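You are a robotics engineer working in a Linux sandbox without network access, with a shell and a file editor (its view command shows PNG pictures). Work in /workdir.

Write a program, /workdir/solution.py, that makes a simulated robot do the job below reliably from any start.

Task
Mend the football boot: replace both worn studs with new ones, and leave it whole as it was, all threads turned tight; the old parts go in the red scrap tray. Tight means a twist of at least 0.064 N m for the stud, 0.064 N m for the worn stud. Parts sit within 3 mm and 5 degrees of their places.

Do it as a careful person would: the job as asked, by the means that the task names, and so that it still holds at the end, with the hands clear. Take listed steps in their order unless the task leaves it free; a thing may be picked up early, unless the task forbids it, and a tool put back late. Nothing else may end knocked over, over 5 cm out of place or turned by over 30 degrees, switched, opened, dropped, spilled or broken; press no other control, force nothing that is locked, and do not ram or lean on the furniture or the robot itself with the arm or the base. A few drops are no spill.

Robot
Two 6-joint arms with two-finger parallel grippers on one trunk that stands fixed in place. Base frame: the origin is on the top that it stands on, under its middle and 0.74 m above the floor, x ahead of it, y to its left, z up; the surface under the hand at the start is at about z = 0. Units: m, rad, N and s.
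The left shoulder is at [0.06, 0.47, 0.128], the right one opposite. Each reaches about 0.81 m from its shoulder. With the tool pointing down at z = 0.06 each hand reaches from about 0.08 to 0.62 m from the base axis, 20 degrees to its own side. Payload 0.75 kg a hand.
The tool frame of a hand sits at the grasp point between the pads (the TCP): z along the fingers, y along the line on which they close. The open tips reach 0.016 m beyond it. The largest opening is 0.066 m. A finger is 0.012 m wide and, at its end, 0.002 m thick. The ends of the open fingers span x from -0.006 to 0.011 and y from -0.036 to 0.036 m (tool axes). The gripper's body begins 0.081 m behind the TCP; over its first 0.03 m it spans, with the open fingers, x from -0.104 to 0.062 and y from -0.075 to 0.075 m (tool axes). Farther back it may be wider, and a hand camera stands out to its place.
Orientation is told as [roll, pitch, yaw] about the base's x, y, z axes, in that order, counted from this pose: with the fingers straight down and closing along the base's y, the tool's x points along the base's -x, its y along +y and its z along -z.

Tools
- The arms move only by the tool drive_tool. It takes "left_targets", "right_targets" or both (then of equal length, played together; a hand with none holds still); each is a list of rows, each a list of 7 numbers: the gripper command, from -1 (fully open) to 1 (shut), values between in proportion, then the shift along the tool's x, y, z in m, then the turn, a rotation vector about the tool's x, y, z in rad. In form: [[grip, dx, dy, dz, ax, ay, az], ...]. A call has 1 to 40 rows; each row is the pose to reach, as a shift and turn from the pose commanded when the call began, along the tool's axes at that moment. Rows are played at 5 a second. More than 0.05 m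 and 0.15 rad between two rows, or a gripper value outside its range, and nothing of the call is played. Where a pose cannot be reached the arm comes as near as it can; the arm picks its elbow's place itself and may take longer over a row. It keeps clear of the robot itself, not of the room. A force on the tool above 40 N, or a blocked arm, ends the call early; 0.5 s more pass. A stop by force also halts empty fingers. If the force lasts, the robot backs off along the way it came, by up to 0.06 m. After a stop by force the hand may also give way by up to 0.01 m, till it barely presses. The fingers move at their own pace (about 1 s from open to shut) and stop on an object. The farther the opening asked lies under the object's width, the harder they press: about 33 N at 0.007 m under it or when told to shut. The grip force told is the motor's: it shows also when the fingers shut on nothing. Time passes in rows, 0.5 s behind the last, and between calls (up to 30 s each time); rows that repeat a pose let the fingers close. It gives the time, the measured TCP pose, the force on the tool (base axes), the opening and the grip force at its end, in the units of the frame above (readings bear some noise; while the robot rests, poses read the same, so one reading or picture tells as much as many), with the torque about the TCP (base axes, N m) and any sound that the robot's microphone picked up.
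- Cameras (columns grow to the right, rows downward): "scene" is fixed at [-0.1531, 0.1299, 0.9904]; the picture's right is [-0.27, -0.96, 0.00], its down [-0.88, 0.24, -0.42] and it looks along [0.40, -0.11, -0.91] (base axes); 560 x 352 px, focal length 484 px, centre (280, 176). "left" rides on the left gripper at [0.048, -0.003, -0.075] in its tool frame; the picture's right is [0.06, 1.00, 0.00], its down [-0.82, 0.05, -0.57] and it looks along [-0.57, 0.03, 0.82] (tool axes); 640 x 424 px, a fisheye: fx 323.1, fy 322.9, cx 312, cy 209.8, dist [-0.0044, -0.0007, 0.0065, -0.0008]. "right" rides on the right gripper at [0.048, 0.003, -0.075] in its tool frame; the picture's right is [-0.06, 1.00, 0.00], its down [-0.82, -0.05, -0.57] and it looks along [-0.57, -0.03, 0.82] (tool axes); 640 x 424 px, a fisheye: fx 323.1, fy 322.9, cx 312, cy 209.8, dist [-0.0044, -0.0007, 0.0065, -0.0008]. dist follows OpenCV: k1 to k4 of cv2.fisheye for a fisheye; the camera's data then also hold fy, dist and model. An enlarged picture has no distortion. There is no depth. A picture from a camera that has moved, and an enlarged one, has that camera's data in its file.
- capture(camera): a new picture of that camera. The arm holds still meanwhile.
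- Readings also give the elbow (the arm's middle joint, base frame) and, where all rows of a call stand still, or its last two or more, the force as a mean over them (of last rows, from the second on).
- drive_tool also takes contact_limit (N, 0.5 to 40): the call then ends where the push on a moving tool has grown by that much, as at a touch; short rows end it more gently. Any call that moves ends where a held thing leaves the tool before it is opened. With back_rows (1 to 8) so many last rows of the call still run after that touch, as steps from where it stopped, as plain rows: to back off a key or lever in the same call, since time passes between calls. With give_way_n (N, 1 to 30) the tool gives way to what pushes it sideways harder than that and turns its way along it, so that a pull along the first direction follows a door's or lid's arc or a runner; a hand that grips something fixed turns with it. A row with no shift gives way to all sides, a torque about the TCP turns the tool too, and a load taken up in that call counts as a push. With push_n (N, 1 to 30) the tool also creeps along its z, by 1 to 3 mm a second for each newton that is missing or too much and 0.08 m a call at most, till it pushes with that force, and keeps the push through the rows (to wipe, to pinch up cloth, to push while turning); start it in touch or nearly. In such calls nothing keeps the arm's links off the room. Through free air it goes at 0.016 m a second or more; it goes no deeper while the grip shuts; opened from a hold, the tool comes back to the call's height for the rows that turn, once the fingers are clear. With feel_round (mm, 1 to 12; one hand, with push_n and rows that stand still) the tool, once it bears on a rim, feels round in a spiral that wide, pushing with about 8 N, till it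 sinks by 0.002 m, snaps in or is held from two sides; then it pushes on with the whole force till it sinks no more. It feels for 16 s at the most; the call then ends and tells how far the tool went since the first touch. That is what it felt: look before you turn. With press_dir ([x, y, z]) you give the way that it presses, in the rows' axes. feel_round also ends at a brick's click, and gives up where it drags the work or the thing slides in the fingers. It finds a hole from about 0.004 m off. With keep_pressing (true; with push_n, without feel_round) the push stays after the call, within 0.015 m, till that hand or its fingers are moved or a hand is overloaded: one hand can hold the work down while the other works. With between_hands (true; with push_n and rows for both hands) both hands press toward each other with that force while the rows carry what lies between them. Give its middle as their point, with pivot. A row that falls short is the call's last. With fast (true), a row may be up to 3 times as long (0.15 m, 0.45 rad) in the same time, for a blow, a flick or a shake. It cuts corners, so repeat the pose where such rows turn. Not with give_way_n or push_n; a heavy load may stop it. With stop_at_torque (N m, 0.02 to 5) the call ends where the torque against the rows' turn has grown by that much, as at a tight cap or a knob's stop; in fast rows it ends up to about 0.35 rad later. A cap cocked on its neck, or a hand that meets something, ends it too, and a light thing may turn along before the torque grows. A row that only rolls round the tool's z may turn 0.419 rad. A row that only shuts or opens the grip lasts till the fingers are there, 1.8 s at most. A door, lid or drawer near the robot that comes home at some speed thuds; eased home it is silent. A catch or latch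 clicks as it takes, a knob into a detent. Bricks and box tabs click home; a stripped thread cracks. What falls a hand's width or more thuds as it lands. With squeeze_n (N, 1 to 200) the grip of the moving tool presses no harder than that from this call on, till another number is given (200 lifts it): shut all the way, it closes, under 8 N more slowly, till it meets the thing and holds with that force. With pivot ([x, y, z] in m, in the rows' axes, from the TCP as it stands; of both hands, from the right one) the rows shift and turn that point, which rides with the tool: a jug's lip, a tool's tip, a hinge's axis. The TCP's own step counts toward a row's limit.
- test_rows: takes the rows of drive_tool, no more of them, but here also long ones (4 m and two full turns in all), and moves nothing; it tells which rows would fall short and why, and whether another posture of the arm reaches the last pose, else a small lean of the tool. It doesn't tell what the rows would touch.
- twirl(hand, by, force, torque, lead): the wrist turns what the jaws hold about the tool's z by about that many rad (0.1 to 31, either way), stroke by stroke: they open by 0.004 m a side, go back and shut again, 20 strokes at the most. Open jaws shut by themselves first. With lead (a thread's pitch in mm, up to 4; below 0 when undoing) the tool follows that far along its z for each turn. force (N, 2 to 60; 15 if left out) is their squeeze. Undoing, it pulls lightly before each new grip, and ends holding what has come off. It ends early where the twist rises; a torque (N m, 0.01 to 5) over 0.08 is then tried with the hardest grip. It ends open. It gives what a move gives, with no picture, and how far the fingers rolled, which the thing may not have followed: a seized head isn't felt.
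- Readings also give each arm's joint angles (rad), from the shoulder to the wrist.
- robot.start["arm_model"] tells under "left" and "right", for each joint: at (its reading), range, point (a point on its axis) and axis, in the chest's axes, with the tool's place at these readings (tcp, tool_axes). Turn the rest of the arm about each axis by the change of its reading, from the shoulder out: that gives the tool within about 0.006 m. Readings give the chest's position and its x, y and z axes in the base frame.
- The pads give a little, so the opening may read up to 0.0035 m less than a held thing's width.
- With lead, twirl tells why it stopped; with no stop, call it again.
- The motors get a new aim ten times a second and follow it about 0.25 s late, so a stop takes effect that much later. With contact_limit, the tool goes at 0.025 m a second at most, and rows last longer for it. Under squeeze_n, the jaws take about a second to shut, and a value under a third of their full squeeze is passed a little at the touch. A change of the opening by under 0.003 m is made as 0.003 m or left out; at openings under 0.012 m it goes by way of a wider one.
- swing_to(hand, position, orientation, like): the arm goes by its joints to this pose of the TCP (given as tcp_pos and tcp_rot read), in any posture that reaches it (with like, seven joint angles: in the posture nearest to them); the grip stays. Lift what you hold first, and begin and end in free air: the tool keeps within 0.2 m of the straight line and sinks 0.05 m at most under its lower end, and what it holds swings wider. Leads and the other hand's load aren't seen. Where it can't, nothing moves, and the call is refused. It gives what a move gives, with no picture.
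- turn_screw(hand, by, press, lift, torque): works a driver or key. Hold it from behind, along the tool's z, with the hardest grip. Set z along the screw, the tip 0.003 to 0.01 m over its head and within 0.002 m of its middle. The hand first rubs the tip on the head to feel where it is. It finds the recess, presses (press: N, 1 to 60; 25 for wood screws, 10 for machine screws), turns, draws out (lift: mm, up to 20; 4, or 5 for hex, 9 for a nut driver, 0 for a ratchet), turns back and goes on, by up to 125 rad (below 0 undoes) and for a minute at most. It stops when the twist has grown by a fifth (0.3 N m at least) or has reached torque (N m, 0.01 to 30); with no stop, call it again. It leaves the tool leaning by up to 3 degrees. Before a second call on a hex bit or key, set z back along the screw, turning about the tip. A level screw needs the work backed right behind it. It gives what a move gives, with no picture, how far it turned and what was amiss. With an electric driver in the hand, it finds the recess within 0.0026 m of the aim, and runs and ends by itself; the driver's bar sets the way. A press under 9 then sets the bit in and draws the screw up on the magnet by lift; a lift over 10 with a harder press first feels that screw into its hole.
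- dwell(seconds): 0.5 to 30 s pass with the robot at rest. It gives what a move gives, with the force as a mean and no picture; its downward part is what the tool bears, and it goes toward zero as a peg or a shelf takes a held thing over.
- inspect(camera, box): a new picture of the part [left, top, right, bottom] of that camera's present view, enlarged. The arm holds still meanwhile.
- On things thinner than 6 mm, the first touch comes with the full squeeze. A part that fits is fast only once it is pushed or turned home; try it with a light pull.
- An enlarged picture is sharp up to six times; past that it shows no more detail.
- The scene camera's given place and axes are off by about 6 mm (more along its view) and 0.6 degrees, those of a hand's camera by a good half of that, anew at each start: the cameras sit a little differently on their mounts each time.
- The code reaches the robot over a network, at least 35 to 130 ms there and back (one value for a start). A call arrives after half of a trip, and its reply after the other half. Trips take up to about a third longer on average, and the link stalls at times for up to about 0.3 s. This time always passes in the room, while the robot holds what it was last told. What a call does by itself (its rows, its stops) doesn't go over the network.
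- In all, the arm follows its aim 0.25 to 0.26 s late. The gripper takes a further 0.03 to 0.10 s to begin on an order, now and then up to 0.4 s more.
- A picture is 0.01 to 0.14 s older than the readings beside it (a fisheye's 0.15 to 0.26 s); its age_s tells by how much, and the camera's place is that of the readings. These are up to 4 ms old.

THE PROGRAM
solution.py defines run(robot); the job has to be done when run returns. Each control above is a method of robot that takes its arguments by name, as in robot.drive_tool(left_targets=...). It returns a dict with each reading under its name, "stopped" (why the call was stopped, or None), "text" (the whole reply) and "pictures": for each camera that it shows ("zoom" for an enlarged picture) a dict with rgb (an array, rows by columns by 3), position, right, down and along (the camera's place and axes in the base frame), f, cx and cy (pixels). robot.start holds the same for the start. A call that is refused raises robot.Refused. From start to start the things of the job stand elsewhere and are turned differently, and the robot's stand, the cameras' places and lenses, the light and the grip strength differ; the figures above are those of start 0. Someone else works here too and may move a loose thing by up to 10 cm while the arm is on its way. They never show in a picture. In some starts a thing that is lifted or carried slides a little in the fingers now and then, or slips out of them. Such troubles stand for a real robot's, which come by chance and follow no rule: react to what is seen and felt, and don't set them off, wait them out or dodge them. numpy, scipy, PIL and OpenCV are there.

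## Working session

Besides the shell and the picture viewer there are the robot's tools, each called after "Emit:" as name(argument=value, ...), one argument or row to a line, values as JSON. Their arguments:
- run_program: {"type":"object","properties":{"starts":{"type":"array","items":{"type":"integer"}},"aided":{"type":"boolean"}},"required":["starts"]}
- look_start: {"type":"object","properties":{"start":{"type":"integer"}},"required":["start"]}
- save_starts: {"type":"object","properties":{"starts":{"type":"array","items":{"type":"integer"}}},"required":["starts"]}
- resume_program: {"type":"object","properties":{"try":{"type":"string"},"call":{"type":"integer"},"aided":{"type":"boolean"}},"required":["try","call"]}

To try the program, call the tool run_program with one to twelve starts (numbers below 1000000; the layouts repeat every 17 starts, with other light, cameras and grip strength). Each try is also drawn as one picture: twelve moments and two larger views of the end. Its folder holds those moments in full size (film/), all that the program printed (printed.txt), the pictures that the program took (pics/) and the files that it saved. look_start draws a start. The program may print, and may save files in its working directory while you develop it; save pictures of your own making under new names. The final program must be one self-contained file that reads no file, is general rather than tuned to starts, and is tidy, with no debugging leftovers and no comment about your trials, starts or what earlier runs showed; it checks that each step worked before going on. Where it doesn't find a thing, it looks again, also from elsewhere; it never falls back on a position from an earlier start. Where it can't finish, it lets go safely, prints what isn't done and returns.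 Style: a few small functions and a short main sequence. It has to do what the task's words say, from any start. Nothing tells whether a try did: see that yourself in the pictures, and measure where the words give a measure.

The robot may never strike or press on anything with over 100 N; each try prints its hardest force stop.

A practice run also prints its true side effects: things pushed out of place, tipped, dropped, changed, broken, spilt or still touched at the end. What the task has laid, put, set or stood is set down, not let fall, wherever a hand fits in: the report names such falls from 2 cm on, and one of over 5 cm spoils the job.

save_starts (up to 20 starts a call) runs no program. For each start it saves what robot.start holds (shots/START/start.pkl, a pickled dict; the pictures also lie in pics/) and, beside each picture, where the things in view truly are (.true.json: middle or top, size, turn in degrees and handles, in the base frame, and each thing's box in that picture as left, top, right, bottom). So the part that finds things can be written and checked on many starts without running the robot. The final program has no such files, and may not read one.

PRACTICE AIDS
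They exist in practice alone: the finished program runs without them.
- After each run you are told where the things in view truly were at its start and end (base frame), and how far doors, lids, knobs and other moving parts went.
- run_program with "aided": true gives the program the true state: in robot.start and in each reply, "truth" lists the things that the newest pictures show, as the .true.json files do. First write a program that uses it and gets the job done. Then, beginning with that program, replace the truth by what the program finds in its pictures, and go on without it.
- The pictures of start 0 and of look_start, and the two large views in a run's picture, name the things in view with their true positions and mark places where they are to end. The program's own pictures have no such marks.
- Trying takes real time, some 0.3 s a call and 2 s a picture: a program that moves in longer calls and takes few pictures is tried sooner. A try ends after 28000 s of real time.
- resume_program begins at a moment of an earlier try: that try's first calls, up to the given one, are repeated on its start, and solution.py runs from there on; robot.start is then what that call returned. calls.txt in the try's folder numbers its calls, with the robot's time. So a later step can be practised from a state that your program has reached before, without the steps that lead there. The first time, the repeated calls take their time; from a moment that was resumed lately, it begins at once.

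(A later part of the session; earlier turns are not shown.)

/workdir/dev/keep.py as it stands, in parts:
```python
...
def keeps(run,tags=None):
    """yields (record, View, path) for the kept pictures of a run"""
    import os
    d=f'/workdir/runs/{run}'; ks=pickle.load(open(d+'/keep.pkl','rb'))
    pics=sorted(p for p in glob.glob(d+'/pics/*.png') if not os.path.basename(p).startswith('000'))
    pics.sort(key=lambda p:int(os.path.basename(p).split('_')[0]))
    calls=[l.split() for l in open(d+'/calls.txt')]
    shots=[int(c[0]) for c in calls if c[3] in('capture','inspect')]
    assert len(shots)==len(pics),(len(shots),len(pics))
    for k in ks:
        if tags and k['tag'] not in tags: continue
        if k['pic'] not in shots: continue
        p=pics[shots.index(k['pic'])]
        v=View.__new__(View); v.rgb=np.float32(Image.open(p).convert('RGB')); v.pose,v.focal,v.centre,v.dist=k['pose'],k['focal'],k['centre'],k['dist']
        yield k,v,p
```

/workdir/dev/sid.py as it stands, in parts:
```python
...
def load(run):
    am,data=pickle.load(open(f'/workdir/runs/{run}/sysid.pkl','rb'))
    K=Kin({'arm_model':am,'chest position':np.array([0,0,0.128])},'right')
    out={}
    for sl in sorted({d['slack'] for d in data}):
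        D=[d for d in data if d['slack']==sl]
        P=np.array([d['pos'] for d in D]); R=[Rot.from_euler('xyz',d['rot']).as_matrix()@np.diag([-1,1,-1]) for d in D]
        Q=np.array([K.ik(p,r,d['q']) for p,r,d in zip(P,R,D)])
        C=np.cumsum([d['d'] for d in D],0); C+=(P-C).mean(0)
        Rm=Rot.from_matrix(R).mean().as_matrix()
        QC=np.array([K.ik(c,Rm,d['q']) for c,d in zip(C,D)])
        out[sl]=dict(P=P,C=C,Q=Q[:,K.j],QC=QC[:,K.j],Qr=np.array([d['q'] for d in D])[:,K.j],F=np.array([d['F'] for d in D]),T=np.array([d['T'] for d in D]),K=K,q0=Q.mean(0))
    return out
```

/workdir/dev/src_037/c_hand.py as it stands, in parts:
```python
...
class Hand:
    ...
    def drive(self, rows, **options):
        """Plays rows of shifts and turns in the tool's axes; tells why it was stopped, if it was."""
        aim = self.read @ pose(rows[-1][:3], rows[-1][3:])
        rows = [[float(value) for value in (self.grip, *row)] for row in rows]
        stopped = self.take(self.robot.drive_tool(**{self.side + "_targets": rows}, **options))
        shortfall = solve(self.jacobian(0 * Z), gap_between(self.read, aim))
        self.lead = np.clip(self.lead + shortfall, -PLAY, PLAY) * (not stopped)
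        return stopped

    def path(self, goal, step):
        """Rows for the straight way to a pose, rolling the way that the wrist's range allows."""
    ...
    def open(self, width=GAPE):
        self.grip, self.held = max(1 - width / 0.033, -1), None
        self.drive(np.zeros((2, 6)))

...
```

Emit:
run_program(
  starts=[112,113,114,115,116,117,118,119,120,121,122,123],
)

```text
start 112: the program ran to its end; ended at 1475 s after 1030 calls; force stops 0; side effects: none; picture: runs/037_start112/film.png
truly, at the start (base frame, m): football boot middle [0.202, 0.068, 0.074], turned -69.0 degrees; stud middle [0.261, -0.181, 0.037], turned -105.0 degrees; stud middle [0.257, -0.019, 0.154], turned -69.0 degrees; stud middle [0.171, 0.073, 0.154], turned -69.0 degrees; stud middle [0.248, -0.23, 0.037], turned -105.0 degrees; stud middle [0.155, 0.12, 0.154], turned -69.0 degrees; stud middle [0.205, 0.139, 0.154], turned -69.0 degrees; worn stud middle [0.218, -0.034, 0.152], turned -69.0 degrees; worn stud middle [0.223, 0.092, 0.152], turned -69.0 degrees; red scrap tray top [0.291, 0.315, 0.004], turned -83.0 degrees; stud block middle [0.254, -0.205, 0.015], turned -105.0 degrees; red scrap tray middle [0.291, 0.315, 0.013], turned -83.0 degrees
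truly, at the end (base frame, m): football boot middle [0.202, 0.068, 0.074], turned -69.0 degrees; stud middle [0.218, -0.034, 0.154], turned 4.0 degrees; stud middle [0.257, -0.019, 0.154], turned -69.0 degrees; stud middle [0.171, 0.072, 0.154], turned -69.0 degrees; stud middle [0.223, 0.092, 0.154], turned -56.0 degrees; stud middle [0.155, 0.12, 0.154], turned -69.0 degrees; stud middle [0.205, 0.139, 0.154], turned -69.0 degrees; worn stud middle [0.296, 0.298, 0.014], turned -144.0 degrees; worn stud middle [0.298, 0.331, 0.013], turned -141.0 degrees; red scrap tray top [0.291, 0.315, 0.004], turned -83.0 degrees; red scrap tray middle [0.291, 0.315, 0.013], turned -83.0 degrees; stud block middle [0.254, -0.206, 0.015], turned -105.0 degrees

start 113: the program ran to its end; ended at 1512 s after 1061 calls; force stops 0; side effects: none; picture: runs/037_start113/film.png
truly, at the start (base frame, m): football boot middle [0.236, -0.015, 0.074], turned -90.0 degrees; stud middle [0.104, -0.156, 0.037], turned -86.0 degrees; stud middle [0.258, -0.116, 0.154], turned -90.0 degrees; stud middle [0.208, 0.0, 0.154], turned -90.0 degrees; stud middle [0.107, -0.206, 0.037], turned -86.0 degrees; stud middle [0.209, 0.05, 0.154], turned -90.0 degrees; stud middle [0.263, 0.05, 0.154], turned -90.0 degrees; worn stud middle [0.216, -0.116, 0.152], turned -90.0 degrees; worn stud middle [0.264, 0.0, 0.152], turned -90.0 degrees; red scrap tray top [0.1, 0.224, 0.004], turned -92.0 degrees; stud block middle [0.106, -0.181, 0.015], turned -86.0 degrees; red scrap tray middle [0.1, 0.224, 0.013], turned -92.0 degrees
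truly, at the end (base frame, m): football boot middle [0.236, -0.015, 0.074], turned -89.0 degrees; stud middle [0.216, -0.116, 0.154], turned -79.0 degrees; stud middle [0.258, -0.115, 0.154], turned -89.0 degrees; stud middle [0.208, 0.0, 0.154], turned -89.0 degrees; stud middle [0.264, 0.001, 0.154], turned -73.0 degrees; stud middle [0.21, 0.05, 0.154], turned -89.0 degrees; stud middle [0.264, 0.051, 0.154], turned -89.0 degrees; worn stud middle [0.106, 0.207, 0.013], turned 150.0 degrees; worn stud middle [0.101, 0.243, 0.013], turned 27.0 degrees; red scrap tray top [0.1, 0.224, 0.004], turned -92.0 degrees; red scrap tray middle [0.1, 0.224, 0.013], turned -92.0 degrees; stud block middle [0.106, -0.182, 0.015], turned -86.0 degrees

start 114: the program ran to its end; ended at 1488 s after 1020 calls; force stops 0; side effects: none; picture: runs/037_start114/film.png
truly, at the start (base frame, m): football boot middle [0.148, 0.069, 0.074], turned -96.0 degrees; stud middle [0.235, -0.184, 0.037], turned -94.0 degrees; stud middle [0.159, -0.033, 0.154], turned -96.0 degrees; stud middle [0.122, 0.087, 0.154], turned -96.0 degrees; stud middle [0.232, -0.234, 0.037], turned -94.0 degrees; stud middle [0.129, 0.137, 0.154], turned -96.0 degrees; stud middle [0.183, 0.131, 0.154], turned -96.0 degrees; worn stud middle [0.117, -0.029, 0.152], turned -96.0 degrees; worn stud middle [0.178, 0.081, 0.152], turned -96.0 degrees; red scrap tray top [0.19, 0.335, 0.004], turned -111.0 degrees; red scrap tray middle [0.19, 0.335, 0.013], turned -111.0 degrees; stud block middle [0.234, -0.209, 0.015], turned -94.0 degrees
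truly, at the end (base frame, m): football boot middle [0.149, 0.069, 0.074], turned -96.0 degrees; stud middle [0.117, -0.029, 0.154], turned -23.0 degrees; stud middle [0.158, -0.034, 0.154], turned -96.0 degrees; stud middle [0.122, 0.087, 0.154], turned -96.0 degrees; stud middle [0.178, 0.081, 0.154], turned 7.0 degrees; stud middle [0.13, 0.137, 0.154], turned -96.0 degrees; stud middle [0.183, 0.131, 0.154], turned -96.0 degrees; worn stud middle [0.183, 0.32, 0.013], turned -167.0 degrees; worn stud middle [0.196, 0.354, 0.013], turned -168.0 degrees; red scrap tray top [0.19, 0.335, 0.004], turned -111.0 degrees; red scrap tray middle [0.19, 0.335, 0.013], turned -111.0 degrees; stud block middle [0.234, -0.209, 0.015], turned -94.0 degrees

start 115: the program ran to its end; ended at 1540 s after 1097 calls; force stops 1, the hardest at 40 N; side effects: none; picture: runs/037_start115/film.png
truly, at the start (base frame, m): football boot middle [0.242, 0.011, 0.074], turned -107.0 degrees; stud middle [0.125, -0.214, 0.037], turned -76.0 degrees; stud middle [0.232, -0.092, 0.154], turned -107.0 degrees; stud middle [0.219, 0.033, 0.154], turned -107.0 degrees; stud middle [0.137, -0.263, 0.037], turned -76.0 degrees; stud middle [0.236, 0.081, 0.154], turned -107.0 degrees; stud middle [0.288, 0.065, 0.154], turned -107.0 degrees; worn stud middle [0.192, -0.079, 0.152], turned -107.0 degrees; worn stud middle [0.273, 0.017, 0.152], turned -107.0 degrees; red scrap tray top [0.109, 0.282, 0.004], turned -108.0 degrees; stud block middle [0.131, -0.239, 0.015], turned -76.0 degrees; red scrap tray middle [0.109, 0.282, 0.013], turned -108.0 degrees
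truly, at the end (base frame, m): football boot middle [0.245, 0.005, 0.074], turned -110.0 degrees; stud middle [0.191, -0.082, 0.154], turned -68.0 degrees; stud middle [0.23, -0.097, 0.154], turned -110.0 degrees; stud middle [0.223, 0.029, 0.154], turned -110.0 degrees; stud middle [0.276, 0.01, 0.154], turned 51.0 degrees; stud middle [0.242, 0.075, 0.154], turned -110.0 degrees; stud middle [0.293, 0.057, 0.154], turned -110.0 degrees; worn stud middle [0.108, 0.273, 0.013], turned 96.0 degrees; worn stud middle [0.113, 0.299, 0.013], turned 136.0 degrees; red scrap tray top [0.109, 0.285, 0.004], turned -107.0 degrees; red scrap tray middle [0.109, 0.285, 0.013], turned -107.0 degrees; stud block middle [0.13, -0.242, 0.015], turned -76.0 degrees

start 116: the program ran to its end; ended at 1460 s after 993 calls; force stops 0; side effects: none; picture: runs/037_start116/film.png
truly, at the start (base frame, m): football boot middle [0.263, 0.032, 0.074], turned -140.0 degrees; stud middle [0.19, -0.166, 0.037], turned -106.0 degrees; stud middle [0.198, -0.048, 0.154], turned -140.0 degrees; stud middle [0.256, 0.063, 0.154], turned -140.0 degrees; stud middle [0.176, -0.214, 0.037], turned -106.0 degrees; stud middle [0.296, 0.094, 0.154], turned -140.0 degrees; stud middle [0.331, 0.052, 0.154], turned -140.0 degrees; worn stud middle [0.171, -0.016, 0.152], turned -140.0 degrees; worn stud middle [0.292, 0.02, 0.152], turned -140.0 degrees; red scrap tray top [0.153, 0.25, 0.004], turned -106.0 degrees; stud block middle [0.183, -0.19, 0.015], turned -106.0 degrees; red scrap tray middle [0.153, 0.25, 0.013], turned -106.0 degrees
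truly, at the end (base frame, m): football boot middle [0.262, 0.032, 0.074], turned -140.0 degrees; stud middle [0.171, -0.016, 0.154], turned -127.0 degrees; stud middle [0.198, -0.049, 0.154], turned -140.0 degrees; stud middle [0.256, 0.063, 0.154], turned -140.0 degrees; stud middle [0.292, 0.02, 0.154], turned -88.0 degrees; stud middle [0.296, 0.093, 0.154], turned -140.0 degrees; stud middle [0.33, 0.052, 0.154], turned -140.0 degrees; worn stud middle [0.153, 0.229, 0.013], turned -11.0 degrees; worn stud middle [0.162, 0.269, 0.013], turned 94.0 degrees; red scrap tray top [0.153, 0.25, 0.004], turned -106.0 degrees; red scrap tray middle [0.153, 0.25, 0.013], turned -106.0 degrees; stud block middle [0.182, -0.193, 0.015], turned -106.0 degrees

start 117: the program ran to its end; ended at 1409 s after 966 calls; force stops 0; side effects: none; picture: runs/037_start117/film.png
truly, at the start (base frame, m): football boot middle [0.211, 0.016, 0.074], turned -99.0 degrees; stud middle [0.108, -0.195, 0.037], turned -115.0 degrees; stud middle [0.216, -0.087, 0.154], turned -99.0 degrees; stud middle [0.186, 0.036, 0.154], turned -99.0 degrees; stud middle [0.086, -0.24, 0.037], turned -115.0 degrees; stud middle [0.195, 0.085, 0.154], turned -99.0 degrees; stud middle [0.249, 0.076, 0.154], turned -99.0 degrees; worn stud middle [0.174, -0.08, 0.152], turned -99.0 degrees; worn stud middle [0.241, 0.027, 0.152], turned -99.0 degrees; red scrap tray top [0.09, 0.275, 0.004], turned -107.0 degrees; stud block middle [0.097, -0.218, 0.015], turned -115.0 degrees; red scrap tray middle [0.09, 0.275, 0.013], turned -107.0 degrees
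truly, at the end (base frame, m): football boot middle [0.211, 0.016, 0.074], turned -99.0 degrees; stud middle [0.241, 0.026, 0.154], turned -56.0 degrees; stud middle [0.216, -0.087, 0.154], turned -99.0 degrees; stud middle [0.186, 0.035, 0.154], turned -99.0 degrees; stud middle [0.174, -0.08, 0.154], turned -57.0 degrees; stud middle [0.196, 0.084, 0.154], turned -99.0 degrees; stud middle [0.249, 0.076, 0.154], turned -99.0 degrees; worn stud middle [0.087, 0.261, 0.013], turned 158.0 degrees; worn stud middle [0.094, 0.29, 0.013], turned 115.0 degrees; red scrap tray top [0.09, 0.275, 0.004], turned -107.0 degrees; red scrap tray middle [0.09, 0.275, 0.013], turned -107.0 degrees; stud block middle [0.096, -0.221, 0.015], turned -115.0 degrees

start 118: the program ran to its end; ended at 1599 s after 1167 calls; force stops 0; side effects: none; picture: runs/037_start118/film.png
truly, at the start (base frame, m): football boot middle [0.371, 0.052, 0.074], turned -65.0 degrees; stud middle [0.288, -0.186, 0.037], turned -76.0 degrees; stud middle [0.432, -0.031, 0.154], turned -65.0 degrees; stud middle [0.339, 0.054, 0.154], turned -65.0 degrees; stud middle [0.3, -0.235, 0.037], turned -76.0 degrees; stud middle [0.32, 0.1, 0.154], turned -65.0 degrees; stud middle [0.369, 0.123, 0.154], turned -65.0 degrees; worn stud middle [0.394, -0.048, 0.152], turned -65.0 degrees; worn stud middle [0.39, 0.077, 0.152], turned -65.0 degrees; red scrap tray top [0.315, 0.336, 0.004], turned -110.0 degrees; stud block middle [0.294, -0.211, 0.015], turned -76.0 degrees; red scrap tray middle [0.315, 0.336, 0.013], turned -110.0 degrees
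truly, at the end (base frame, m): football boot middle [0.369, 0.05, 0.074], turned -66.0 degrees; stud middle [0.391, -0.051, 0.154], turned -23.0 degrees; stud middle [0.43, -0.033, 0.154], turned -66.0 degrees; stud middle [0.338, 0.053, 0.154], turned -66.0 degrees; stud middle [0.389, 0.075, 0.154], turned -99.0 degrees; stud middle [0.319, 0.099, 0.154], turned -66.0 degrees; stud middle [0.368, 0.121, 0.154], turned -66.0 degrees; worn stud middle [0.31, 0.32, 0.013], turned -13.0 degrees; worn stud middle [0.321, 0.353, 0.013], turned 173.0 degrees; red scrap tray top [0.315, 0.336, 0.004], turned -110.0 degrees; red scrap tray middle [0.315, 0.336, 0.013], turned -110.0 degrees; stud block middle [0.293, -0.211, 0.015], turned -77.0 degrees

start 119: the program ran to its end; ended at 1403 s after 967 calls; force stops 0; side effects: none; picture: runs/037_start119/film.png
truly, at the start (base frame, m): football boot middle [0.199, -0.017, 0.074], turned -52.0 degrees; stud middle [0.292, -0.234, 0.037], turned -74.0 degrees; stud middle [0.277, -0.083, 0.154], turned -52.0 degrees; stud middle [0.167, -0.022, 0.154], turned -52.0 degrees; stud middle [0.305, -0.282, 0.037], turned -74.0 degrees; stud middle [0.138, 0.019, 0.154], turned -52.0 degrees; stud middle [0.181, 0.052, 0.154], turned -52.0 degrees; worn stud middle [0.244, -0.109, 0.152], turned -52.0 degrees; worn stud middle [0.212, 0.013, 0.152], turned -52.0 degrees; red scrap tray top [0.323, 0.265, 0.004], turned -69.0 degrees; stud block middle [0.298, -0.258, 0.015], turned -74.0 degrees; red scrap tray middle [0.323, 0.265, 0.013], turned -69.0 degrees
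truly, at the end (base frame, m): football boot middle [0.198, -0.018, 0.074], turned -53.0 degrees; stud middle [0.243, -0.111, 0.154], turned -7.0 degrees; stud middle [0.276, -0.085, 0.154], turned -53.0 degrees; stud middle [0.167, -0.023, 0.154], turned -53.0 degrees; stud middle [0.211, 0.011, 0.154], turned -70.0 degrees; stud middle [0.138, 0.018, 0.154], turned -53.0 degrees; stud middle [0.181, 0.051, 0.154], turned -53.0 degrees; worn stud middle [0.326, 0.25, 0.013], turned 84.0 degrees; worn stud middle [0.32, 0.279, 0.014], turned -159.0 degrees; red scrap tray top [0.323, 0.265, 0.004], turned -69.0 degrees; stud block middle [0.298, -0.259, 0.015], turned -74.0 degrees; red scrap tray middle [0.323, 0.265, 0.013], turned -69.0 degrees

start 120: the program ran to its end; ended at 1493 s after 1041 calls; force stops 0; side effects: none; picture: runs/037_start120/film.png
truly, at the start (base frame, m): football boot middle [0.24, 0.048, 0.074], turned -77.0 degrees; stud middle [0.172, -0.202, 0.037], turned -124.0 degrees; stud middle [0.282, -0.046, 0.154], turned -77.0 degrees; stud middle [0.209, 0.056, 0.154], turned -77.0 degrees; stud middle [0.145, -0.243, 0.037], turned -124.0 degrees; stud middle [0.2, 0.105, 0.154], turned -77.0 degrees; stud middle [0.252, 0.117, 0.154], turned -77.0 degrees; worn stud middle [0.241, -0.055, 0.152], turned -77.0 degrees; worn stud middle [0.263, 0.069, 0.152], turned -77.0 degrees; red scrap tray top [0.151, 0.268, 0.004], turned -89.0 degrees; red scrap tray middle [0.151, 0.268, 0.013], turned -89.0 degrees; stud block middle [0.158, -0.222, 0.015], turned -124.0 degrees
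truly, at the end (base frame, m): football boot middle [0.24, 0.048, 0.074], turned -77.0 degrees; stud middle [0.264, 0.069, 0.154], turned -63.0 degrees; stud middle [0.283, -0.046, 0.154], turned -77.0 degrees; stud middle [0.209, 0.056, 0.154], turned -77.0 degrees; stud middle [0.242, -0.055, 0.154], turned -64.0 degrees; stud middle [0.2, 0.105, 0.154], turned -77.0 degrees; stud middle [0.253, 0.117, 0.154], turned -77.0 degrees; worn stud middle [0.153, 0.246, 0.013], turned 144.0 degrees; worn stud middle [0.155, 0.284, 0.013], turned -26.0 degrees; red scrap tray top [0.151, 0.268, 0.004], turned -89.0 degrees; red scrap tray middle [0.151, 0.268, 0.013], turned -89.0 degrees; stud block middle [0.158, -0.223, 0.015], turned -124.0 degrees

start 121: the program ran to its end; ended at 1933 s after 1385 calls; force stops 0; side effects: fb worn0 was dropped, not set down; picture: runs/037_start121/film.png
truly, at the start (base frame, m): football boot middle [0.206, -0.001, 0.074], turned -61.0 degrees; stud middle [0.244, -0.238, 0.037], turned -91.0 degrees; stud middle [0.273, -0.079, 0.154], turned -61.0 degrees; stud middle [0.174, -0.002, 0.154], turned -61.0 degrees; stud middle [0.244, -0.288, 0.037], turned -91.0 degrees; stud middle [0.151, 0.043, 0.154], turned -61.0 degrees; stud middle [0.198, 0.069, 0.154], turned -61.0 degrees; worn stud middle [0.237, -0.1, 0.152], turned -61.0 degrees; worn stud middle [0.223, 0.026, 0.152], turned -61.0 degrees; red scrap tray top [0.253, 0.235, 0.004], turned -100.0 degrees; stud block middle [0.244, -0.263, 0.015], turned -91.0 degrees; red scrap tray middle [0.253, 0.235, 0.013], turned -100.0 degrees
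truly, at the end (base frame, m): football boot middle [0.205, -0.003, 0.074], turned -61.0 degrees; stud middle [0.235, -0.101, 0.154], turned -18.0 degrees; stud middle [0.272, -0.081, 0.154], turned -61.0 degrees; stud middle [0.173, -0.003, 0.154], turned -61.0 degrees; stud middle [0.222, 0.024, 0.154], turned 12.0 degrees; stud middle [0.151, 0.042, 0.154], turned -61.0 degrees; stud middle [0.198, 0.068, 0.154], turned -61.0 degrees; worn stud middle [0.655, 0.359, 0.008], turned -108.0 degrees; worn stud middle [0.254, 0.22, 0.014], turned -158.0 degrees; red scrap tray top [0.253, 0.235, 0.004], turned -100.0 degrees; stud block middle [0.242, -0.264, 0.015], turned -91.0 degrees; red scrap tray middle [0.253, 0.235, 0.013], turned -100.0 degrees
Not done: putting a worn stud in the tray (the fallen stud can't be seen)

start 122: the program ran to its end; ended at 1390 s after 993 calls; force stops 0; side effects: none; picture: runs/037_start122/film.png
truly, at the start (base frame, m): football boot middle [0.295, 0.046, 0.074], turned -122.0 degrees; stud middle [0.259, -0.189, 0.037], turned -96.0 degrees; stud middle [0.26, -0.051, 0.154], turned -122.0 degrees; stud middle [0.279, 0.074, 0.154], turned -122.0 degrees; stud middle [0.254, -0.238, 0.037], turned -96.0 degrees; stud middle [0.306, 0.115, 0.154], turned -122.0 degrees; stud middle [0.352, 0.087, 0.154], turned -122.0 degrees; worn stud middle [0.224, -0.029, 0.152], turned -122.0 degrees; worn stud middle [0.326, 0.045, 0.152], turned -122.0 degrees; red scrap tray top [0.262, 0.335, 0.004], turned -85.0 degrees; stud block middle [0.257, -0.214, 0.015], turned -96.0 degrees; red scrap tray middle [0.262, 0.335, 0.013], turned -85.0 degrees
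truly, at the end (base frame, m): football boot middle [0.293, 0.045, 0.074], turned -121.0 degrees; stud middle [0.325, 0.043, 0.154], turned -77.0 degrees; stud middle [0.259, -0.052, 0.154], turned -121.0 degrees; stud middle [0.277, 0.072, 0.154], turned -121.0 degrees; stud middle [0.223, -0.031, 0.154], turned -48.0 degrees; stud middle [0.305, 0.114, 0.154], turned -121.0 degrees; stud middle [0.351, 0.086, 0.154], turned -121.0 degrees; worn stud middle [0.258, 0.319, 0.013], turned 160.0 degrees; worn stud middle [0.257, 0.355, 0.013], turned 161.0 degrees; red scrap tray top [0.262, 0.335, 0.004], turned -85.0 degrees; red scrap tray middle [0.262, 0.335, 0.013], turned -85.0 degrees; stud block middle [0.256, -0.215, 0.015], turned -96.0 degrees

start 123: the program ran to its end; ended at 1384 s after 993 calls; force stops 0; side effects: none; picture: runs/037_start123/film.png
truly, at the start (base frame, m): football boot middle [0.189, -0.016, 0.074], turned -127.0 degrees; stud middle [0.097, -0.222, 0.037], turned -98.0 degrees; stud middle [0.146, -0.109, 0.154], turned -127.0 degrees; stud middle [0.176, 0.013, 0.154], turned -127.0 degrees; stud middle [0.09, -0.272, 0.037], turned -98.0 degrees; stud middle [0.207, 0.052, 0.154], turned -127.0 degrees; stud middle [0.251, 0.02, 0.154], turned -127.0 degrees; worn stud middle [0.112, -0.084, 0.152], turned -127.0 degrees; worn stud middle [0.221, -0.02, 0.152], turned -127.0 degrees; red scrap tray top [0.107, 0.267, 0.004], turned -71.0 degrees; stud block middle [0.093, -0.247, 0.015], turned -98.0 degrees; red scrap tray middle [0.107, 0.267, 0.013], turned -71.0 degrees
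truly, at the end (base frame, m): football boot middle [0.19, -0.016, 0.074], turned -127.0 degrees; stud middle [0.112, -0.084, 0.154], turned 5.0 degrees; stud middle [0.145, -0.109, 0.154], turned -127.0 degrees; stud middle [0.177, 0.013, 0.154], turned -127.0 degrees; stud middle [0.221, -0.021, 0.154], turned -55.0 degrees; stud middle [0.209, 0.051, 0.154], turned -127.0 degrees; stud middle [0.252, 0.018, 0.154], turned -127.0 degrees; worn stud middle [0.119, 0.254, 0.013], turned 106.0 degrees; worn stud middle [0.108, 0.285, 0.013], turned -5.0 degrees; red scrap tray top [0.107, 0.267, 0.004], turned -71.0 degrees; red scrap tray middle [0.107, 0.267, 0.013], turned -71.0 degrees; stud block middle [0.093, -0.249, 0.015], turned -98.0 degrees
```

```bash
cd /workdir; cmp solution.py dev/solution_037.py && echo same; ls runs/037_start121 runs/037_start121/film; grep -v -E "^[0-9]+ [0-9.]+ s [a-z_]+$" runs/037_start121/calls.txt | cut -c1-250 | head -40; echo; grep -v -E "^[0-9]+ [0-9.]+ s [a-z_]+$" runs/037_start115/calls.txt | cut -c1-250 | head -40
```

```text
same
runs/037_start121:
calls.txt
film
film.png
pics
printed.txt
solution.py

runs/037_start121/film:
00_0s.png
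01_46s.png
02_121s.png
03_193s.png
04_374s.png
05_547s.png
06_721s.png
07_850s.png
08_1134s.png
09_1397s.png
10_1775s.png
11_1933s.png
```

View /workdir/runs/037_start121/film.png

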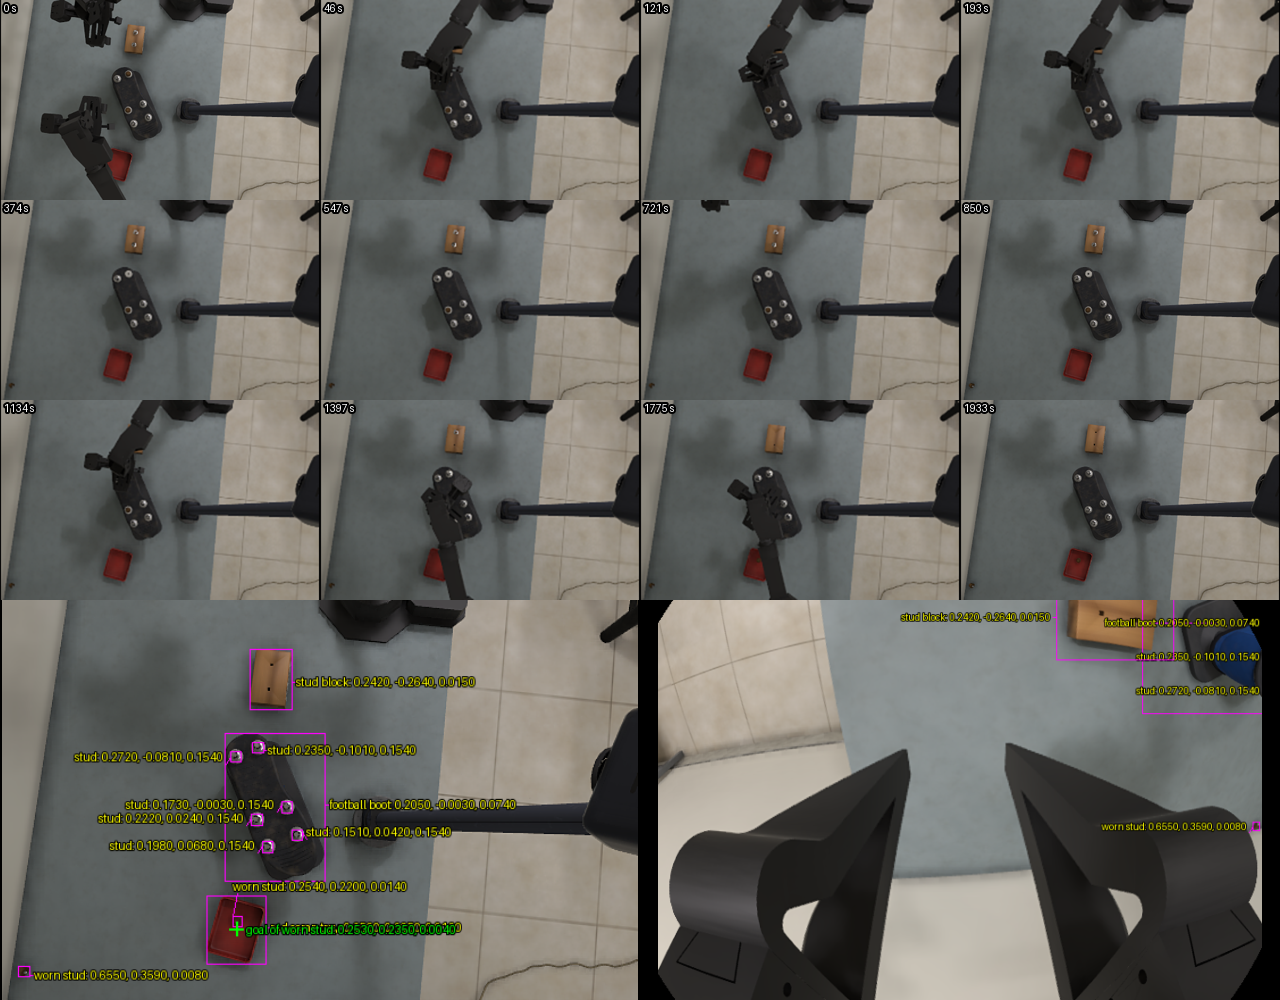

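```bash
cd /workdir; awk '$2>255 && $2<380' runs/037_start121/calls.txt | tr '\n' ';' | sed 's/drive_tool/D/g; s/ s / /g; s/dwell/w/g' ; echo; cat dev/seq.py | head -30
```

```text
186 255.2 D;187 256.4 D;188 258.3 D;189 259.4 w;190 259.5 capture;191 260.6 w;192 260.7 inspect;193 265.2 D;194 267.2 D;195 268.4 D;196 270.4 D;197 271.5 w;198 271.5 capture;199 272.7 w;200 272.8 inspect;201 276.6 D;202 278.0 D;203 278.9 D;204 282.1 D;205 282.2 capture;206 285.9 D;207 286.9 w;208 287.0 capture;209 289.2 D;210 292.8 D;211 293.8 D;212 294.8 w;213 294.9 capture;214 296.5 w;215 296.6 inspect;216 300.0 D;217 301.1 w;218 301.2 capture;219 302.8 w;220 302.8 inspect;221 306.8 D;222 307.8 D;223 308.9 w;224 309.0 capture;225 310.4 D;226 311.5 w;227 311.6 capture;228 312.7 D;229 313.7 D;230 314.6 D;231 315.6 D;232 316.7 D;233 317.7 D;234 319.3 D;235 320.6 D;236 321.7 w;237 321.8 capture;238 323.0 D;239 325.7 D;240 326.8 w;241 328.0 D;242 329.4 D;243 330.7 D;244 331.8 w;245 332.8 D;246 335.2 D;247 336.3 w;248 336.4 capture;249 339.5 D;250 340.5 D;251 341.6 w;252 341.7 capture;253 343.0 D;254 345.4 D;255 346.5 w;256 346.5 capture;257 348.5 w;258 348.6 capture;259 352.6 D;260 352.6 capture;261 355.1 D;262 356.2 w;263 356.3 capture;264 358.4 D;265 359.7 D;266 362.1 D;267 363.2 w;268 363.3 capture;269 365.8 D;270 369.1 D;271 370.2 w;272 370.3 capture;273 373.8 D;274 377.2 D;275 378.2 w;276 378.3 capture;
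import sys,re,glob
for f in sorted(glob.glob(f'/workdir/runs/{sys.argv[1]}_*/log.txt')):
    cur=None
    for l in open(f):
        m=re.search(r'== (begin|done) (\w+)',l)
        if m and m[1]=='begin' and m[2] in('loosen','tighten','unseat'):
            if cur: print(cur)
            cur=f.split('/')[-2][9:].rjust(3)+' '+m[2][:3]+':'; n=0; yaw=None
        elif cur and 'TROUBLE' in l: cur+=' TROUBLE'; 
        elif cur and ' stroke ' in l: n+=1; cur+='!'*('STOP' in l)
        elif cur and ' seated ' in l:
            h=re.search(r'seated h(\S+) off\[\s*(\S+)\s+(\S+?)\s*\]',l); t=re.search(r"\]\), (\S+), (\d+)\)",l)
            off='' if float(h[2])==0==float(h[3]) else '*'
            dy=''
            if t:
                if yaw is not None and n: dy='(%d)'%((float(t[1])-yaw+180)%360-180)
                yaw=float(t[1])
            cur+=f" {str(n)+'>' if n else ''}{h[1]}{off}{dy}"; n=0
        elif cur and 'picked' in l: cur+=' '+l.split('picked,')[1].strip()
        elif cur and m and m[1]=='done' and (m[2]!='loosen'): print(cur); cur=None
```

```bash
cd /workdir; cat > dev/sheet.py <<'E'
import sys,glob,os,cv2,numpy as np
run,a,b=sys.argv[1],int(sys.argv[2]),int(sys.argv[3]); d=f'/workdir/runs/{run}'
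pics=sorted((p for p in glob.glob(d+'/pics/*.png') if not os.path.basename(p).startswith('000')),key=lambda p:int(os.path.basename(p).split('_')[0]))
calls=[l.split() for l in open(d+'/calls.txt')]; shots=[(int(c[0]),c[1]) for c in calls if c[3] in('capture','inspect')]
ims=[]
for (n,t),p in zip(shots,pics):
    if a<=n<=b:
        im=cv2.imread(p); s=min(400/im.shape[1],300/im.shape[0]); im=cv2.resize(im,None,fx=s,fy=s,interpolation=cv2.INTER_AREA)
        c=np.zeros((300,400,3),np.uint8); c[:im.shape[0],:im.shape[1]]=im; cv2.putText(c,f'{n} {t}s {os.path.basename(p)[:-4]}',(4,292),0,.5,(0,255,255),1); ims.append(c)
while len(ims)%3: ims.append(0*ims[0])
cv2.imwrite('/workdir/dev/a.png',np.vstack([np.hstack(ims[i:i+3]) for i in range(0,len(ims),3)]))
E
python3 dev/sheet.py 037_start121 212 258
```

```text
(no output)
```

View /workdir/dev/a.png

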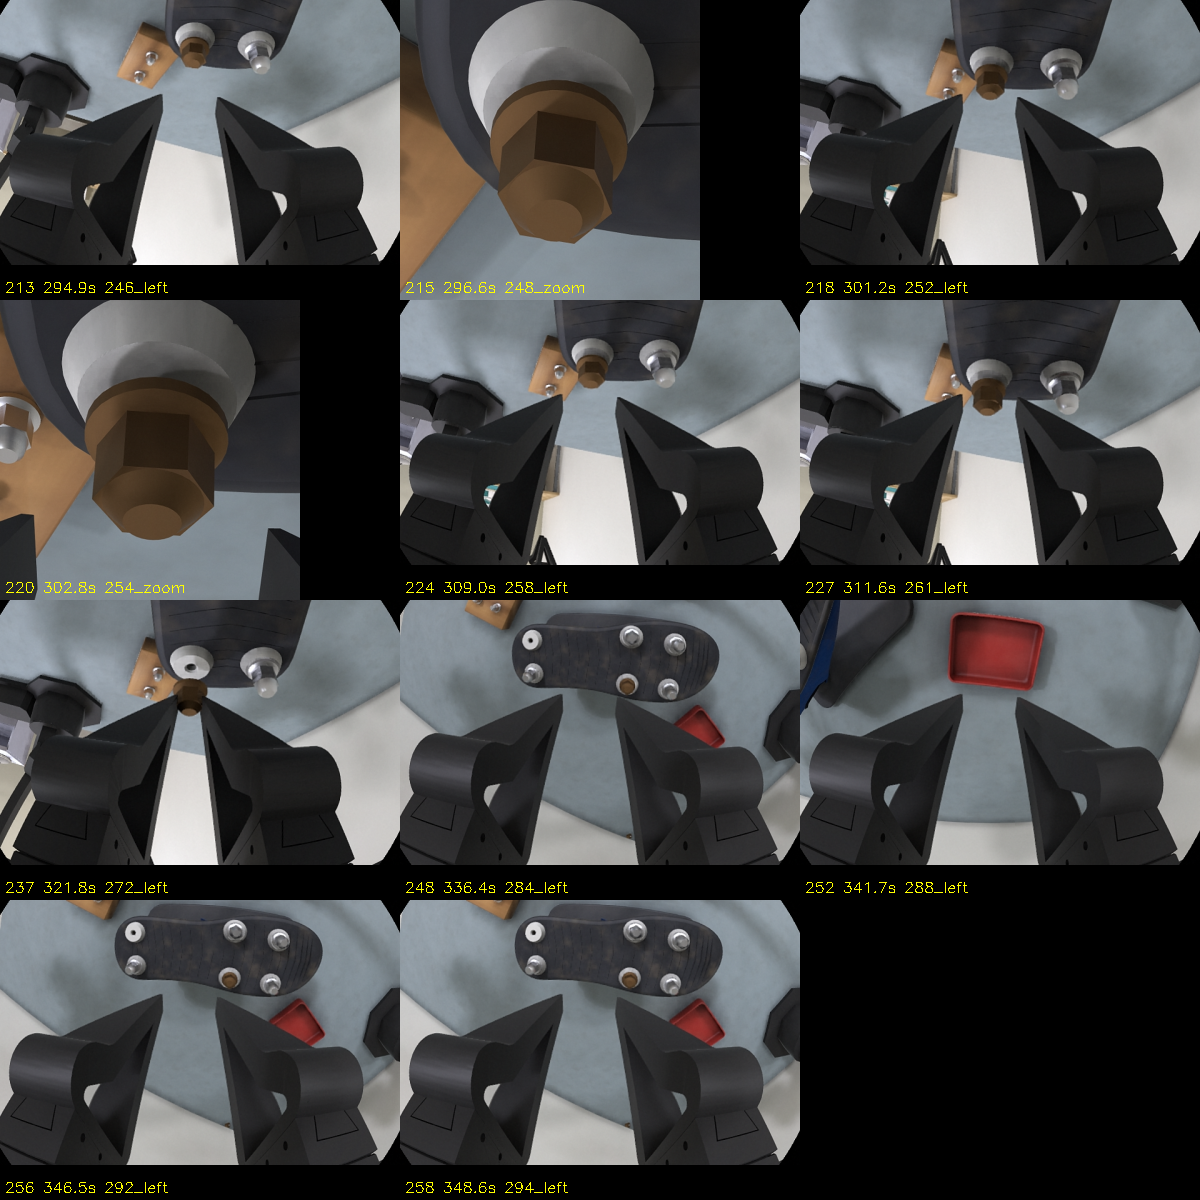

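```bash
cd /workdir; cat > dev/t43.py <<'E'
# picture right after each unseat lift: crop round the fingertips
import sys,glob,os,cv2,json,numpy as np
ims=[]
for d in sorted(glob.glob('runs/03[17]_start*')):
    pics=sorted((p for p in glob.glob(d+'/pics/*.png') if not os.path.basename(p).startswith('000')),key=lambda p:int(os.path.basename(p).split('_')[0]))
    for p in pics:
        if not p.endswith('left.png'): continue
        j=json.load(open(p[:-3]+'json'))
        if j['position'][2]>0.30 : continue
        im=cv2.imread(p)
        g=im[260:300,270:355].max(2).mean(0); w=(g>70).sum()
        c=im[140:185,297:327].astype(float); b,gr,r=c.transpose(2,0,1)
        row=im[215,285:340].max(1)
        if ((r>1.25*gr)&(gr>1.2*b)).mean()>.4 and (im[225:235,280:288].max(2).mean()<60) and (im[225:235,338:346].max(2).mean()<60) and abs(j['position'][1]-0.0)<0.17:
            t=np.degrees(np.arccos(-j['along'][2]))
            if t<15 or True:
                c=cv2.resize(im[105:225,252:372],(200,200),interpolation=cv2.INTER_CUBIC); cv2.putText(c,f'{d[5:8]}_{d[-3:]} {os.path.basename(p)[:4]} a{t:.0f}',(2,195),0,.45,(0,255,255),1); ims.append((t,c))
ims=[c for t,c in sorted(ims,key=lambda x:x[0])][:48]; print(len(ims))
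while len(ims)%6: ims.append(0*ims[0])
cv2.imwrite('dev/a.png',np.vstack([np.hstack(ims[i:i+6]) for i in range(0,len(ims),6)]))
E
python3 dev/t43.py; cat runs/037_start121/pics/272_left.json | head -c 600
```

```text
48
{"position": [0.2, -0.0322, 0.2257], "right": [0.9178, 0.3941, 0.0476], "down": [0.1293, -0.4102, 0.9028], "along": [0.3752, -0.8225, -0.4275], "f": 323.1, "cx": 312.0, "cy": 209.8, "fy": 322.9, "dist": [-0.0044, -0.0007, 0.0065, -0.0008], "model": "fisheye", "age_s": 0.179}
```

View /workdir/dev/a.png

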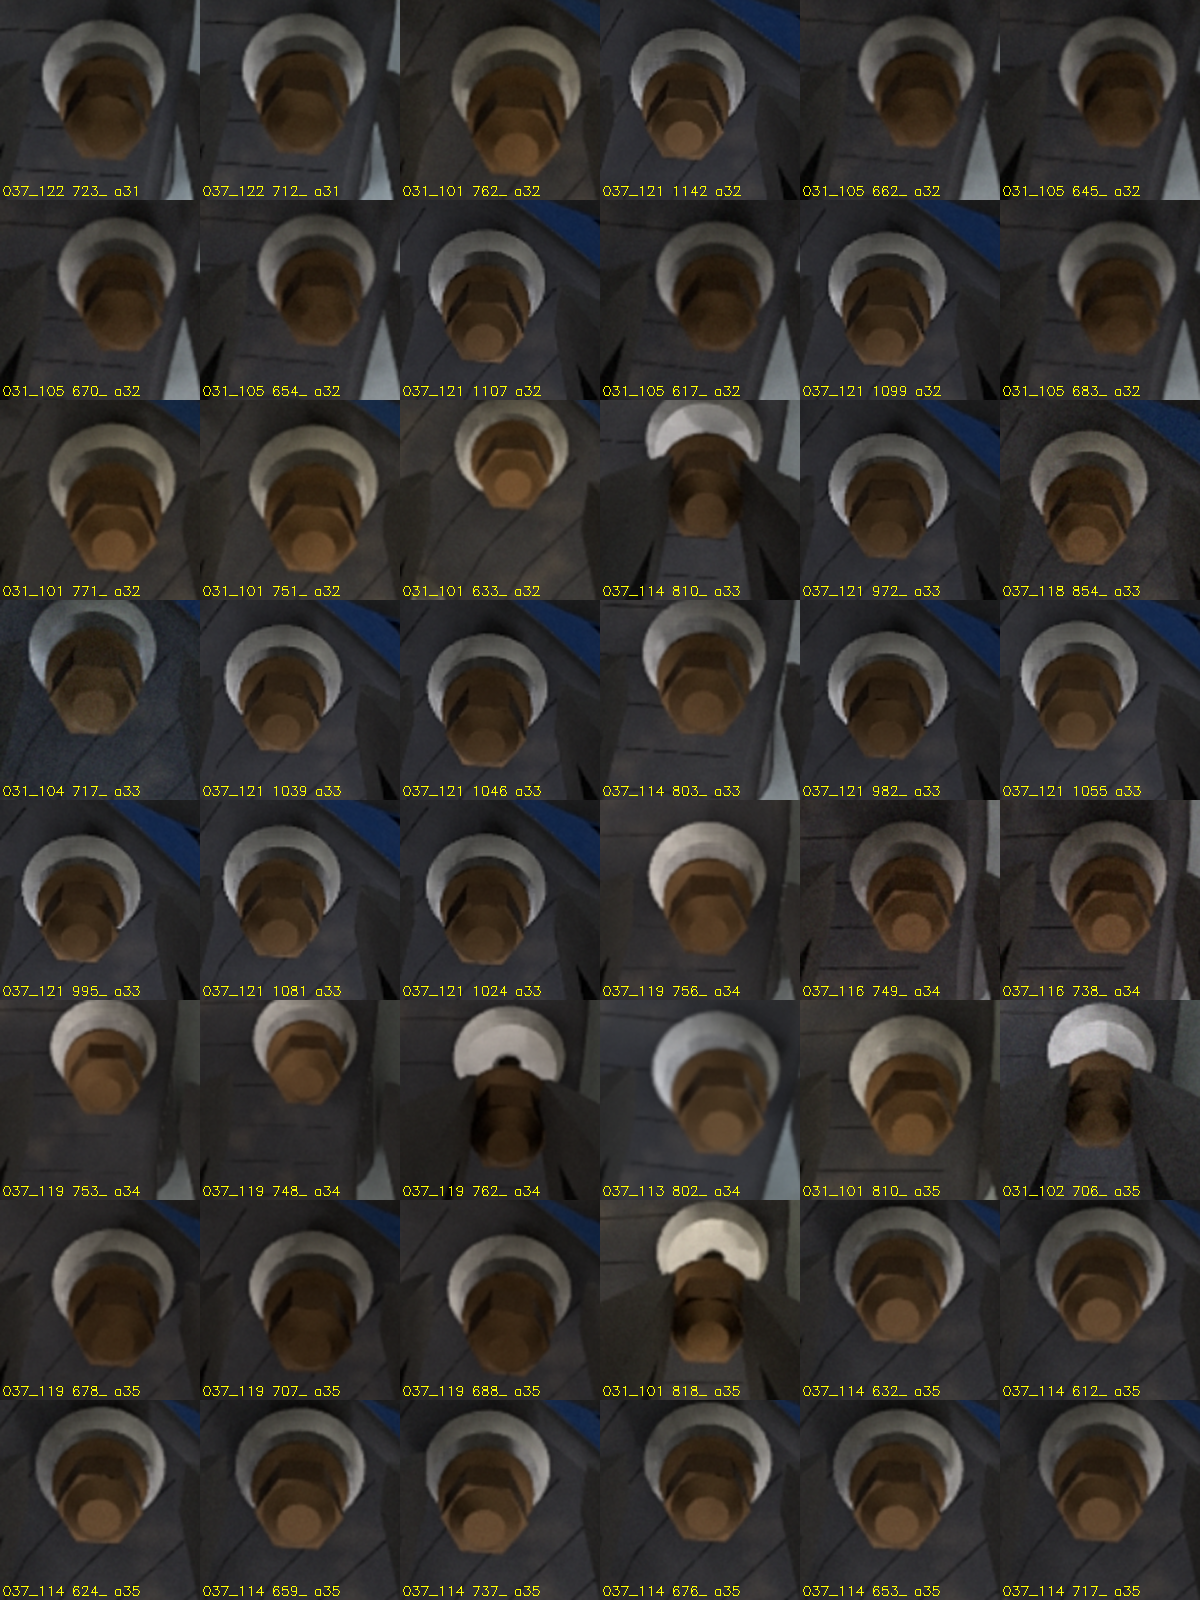

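```bash
cd /workdir; cat > dev/t43.py <<'E'
import sys,glob,os,cv2,json,numpy as np
ims=[]
for d in sorted(glob.glob('runs/03[147]_start*')+glob.glob('runs/029_start*')):
    pics=sorted((p for p in glob.glob(d+'/pics/*left.png') if not os.path.basename(p).startswith('000')),key=lambda p:int(os.path.basename(p).split('_')[0]))
    js=[json.load(open(p[:-3]+'json')) for p in pics]
    A=[np.degrees(np.arccos(-j['along'][2])) for j in js]
    for i,p in enumerate(pics[:-1]):
        if A[i]>50 and A[i+1]<45 and js[i]['position'][2]<0.28 and js[i]['position'][2]>0.18 and js[i]['position'][1]<0.15:
            im=cv2.imread(p)
            c=cv2.resize(im[105:225,252:372],(200,200),interpolation=cv2.INTER_CUBIC); c=np.uint8(255*(c/255.)**.6); cv2.putText(c,f'{d[5:8]}_{d[14:]} {os.path.basename(p)[:4]} a{A[i]:.0f}',(2,195),0,.45,(0,255,255),1); ims.append((A[i],c))
ims=[c for t,c in sorted(ims,key=lambda x:x[0])][-36:]; print(len(ims))
while len(ims)%6: ims.append(0*ims[0])
cv2.imwrite('dev/a.png',np.vstack([np.hstack(ims[i:i+6]) for i in range(0,len(ims),6)]))
E
python3 dev/t43.py
```

```text
35
```

View /workdir/dev/a.png

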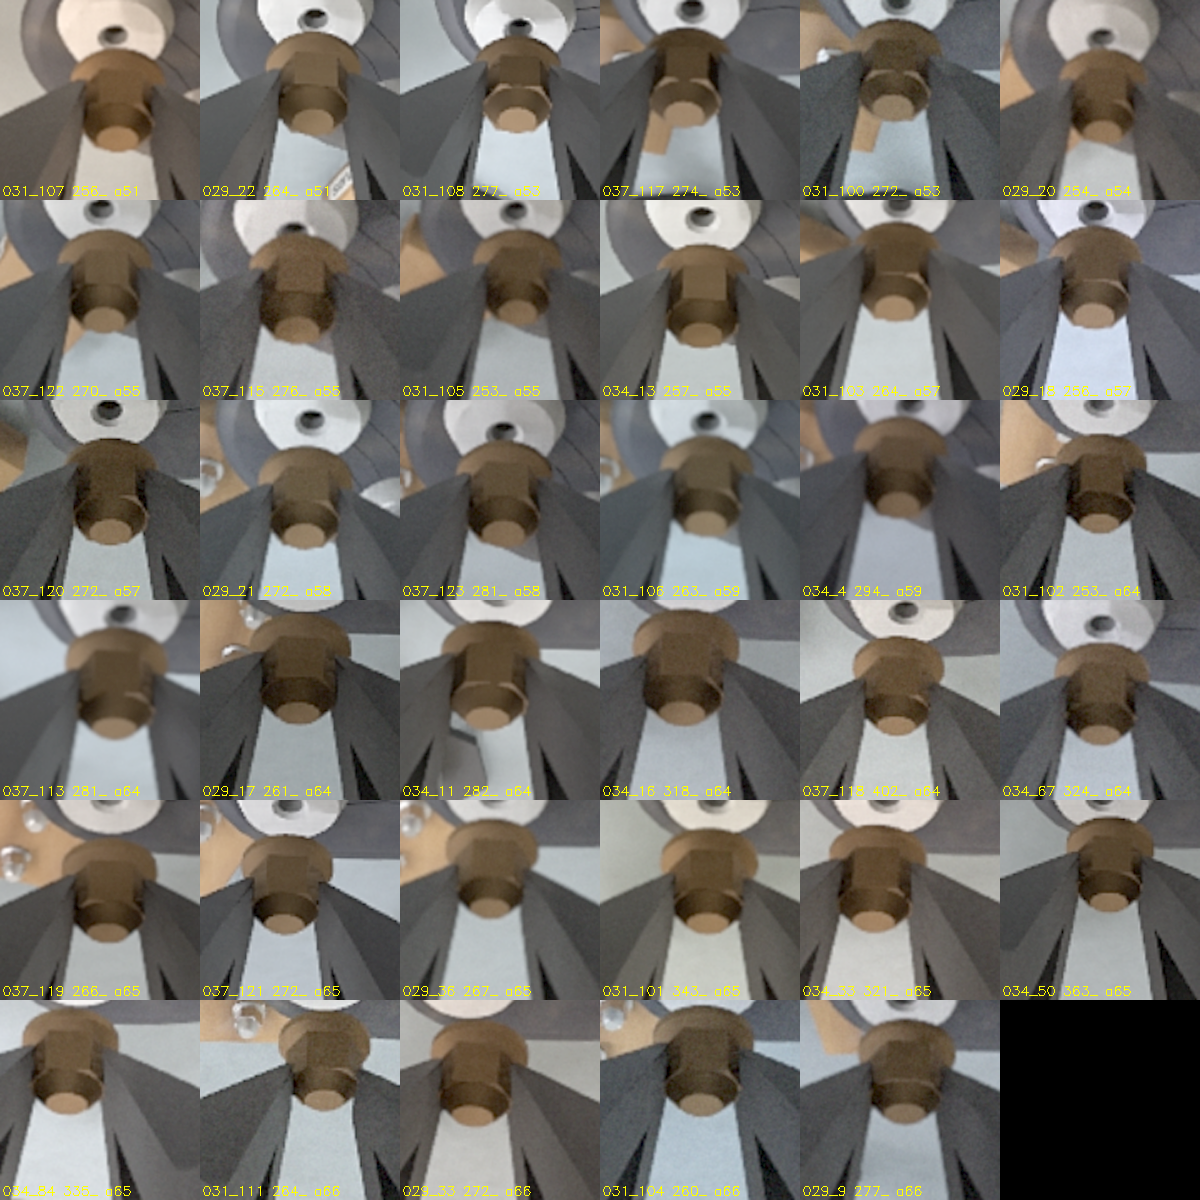

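```bash
cd /workdir; python3 - <<'E'
import glob,os,json,numpy as np
d='runs/037_start115'
pics=sorted((p for p in glob.glob(d+'/pics/*.png') if not os.path.basename(p).startswith('000')),key=lambda p:int(os.path.basename(p).split('_')[0]))
calls=[l.split() for l in open(d+'/calls.txt')]; shots=[(int(c[0]),c[1]) for c in calls if c[3] in('capture','inspect')]
out=[]
for (n,t),p in zip(shots,pics):
    if not os.path.exists(p[:-3]+'json'): out.append(f'{n}:S'); continue
    j=json.load(open(p[:-3]+'json')); k=os.path.basename(p).split('_')[1][0]
    if k=='s': out.append(f'{n}:SCENE'); continue
    if k=='z': out.append('z'); continue
    z=j['position'][2]
    out.append(f"{n}{k}{z*1e3:.0f}" if z>0.3 or z<0.2 else k)
print(' '.join(out))
E
```

```text
z z z z 15:SCENE 18l352 21l352 25r364 r z r z r r r r r z r r r z r r r z r r r z r z r z r z r z r z r z r z r z 215:SCENE 218l357 l z l z l l l l 248l156 l 263r364 265:SCENE r z z z z z 292r377 r z r r z z z r z 325r371 r z r z r r r r r z r r r z r r r z r r r z r r r z r r r z r z 521l360 524l361 l z l z l l l l l z l l l z l l l z l l l z l z l z l z l z l z l z l z l z l z 727:SCENE 730l358 l z l z l l l l 766l92 l 784r365 786:SCENE r z z z z z 818r376 r z r r z r z z z r z z 877r365 r z r r z r z 910l352 l z l z l l l l l z l l l z l l l z l l l z l l l z l l l z l z 1096r365
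```

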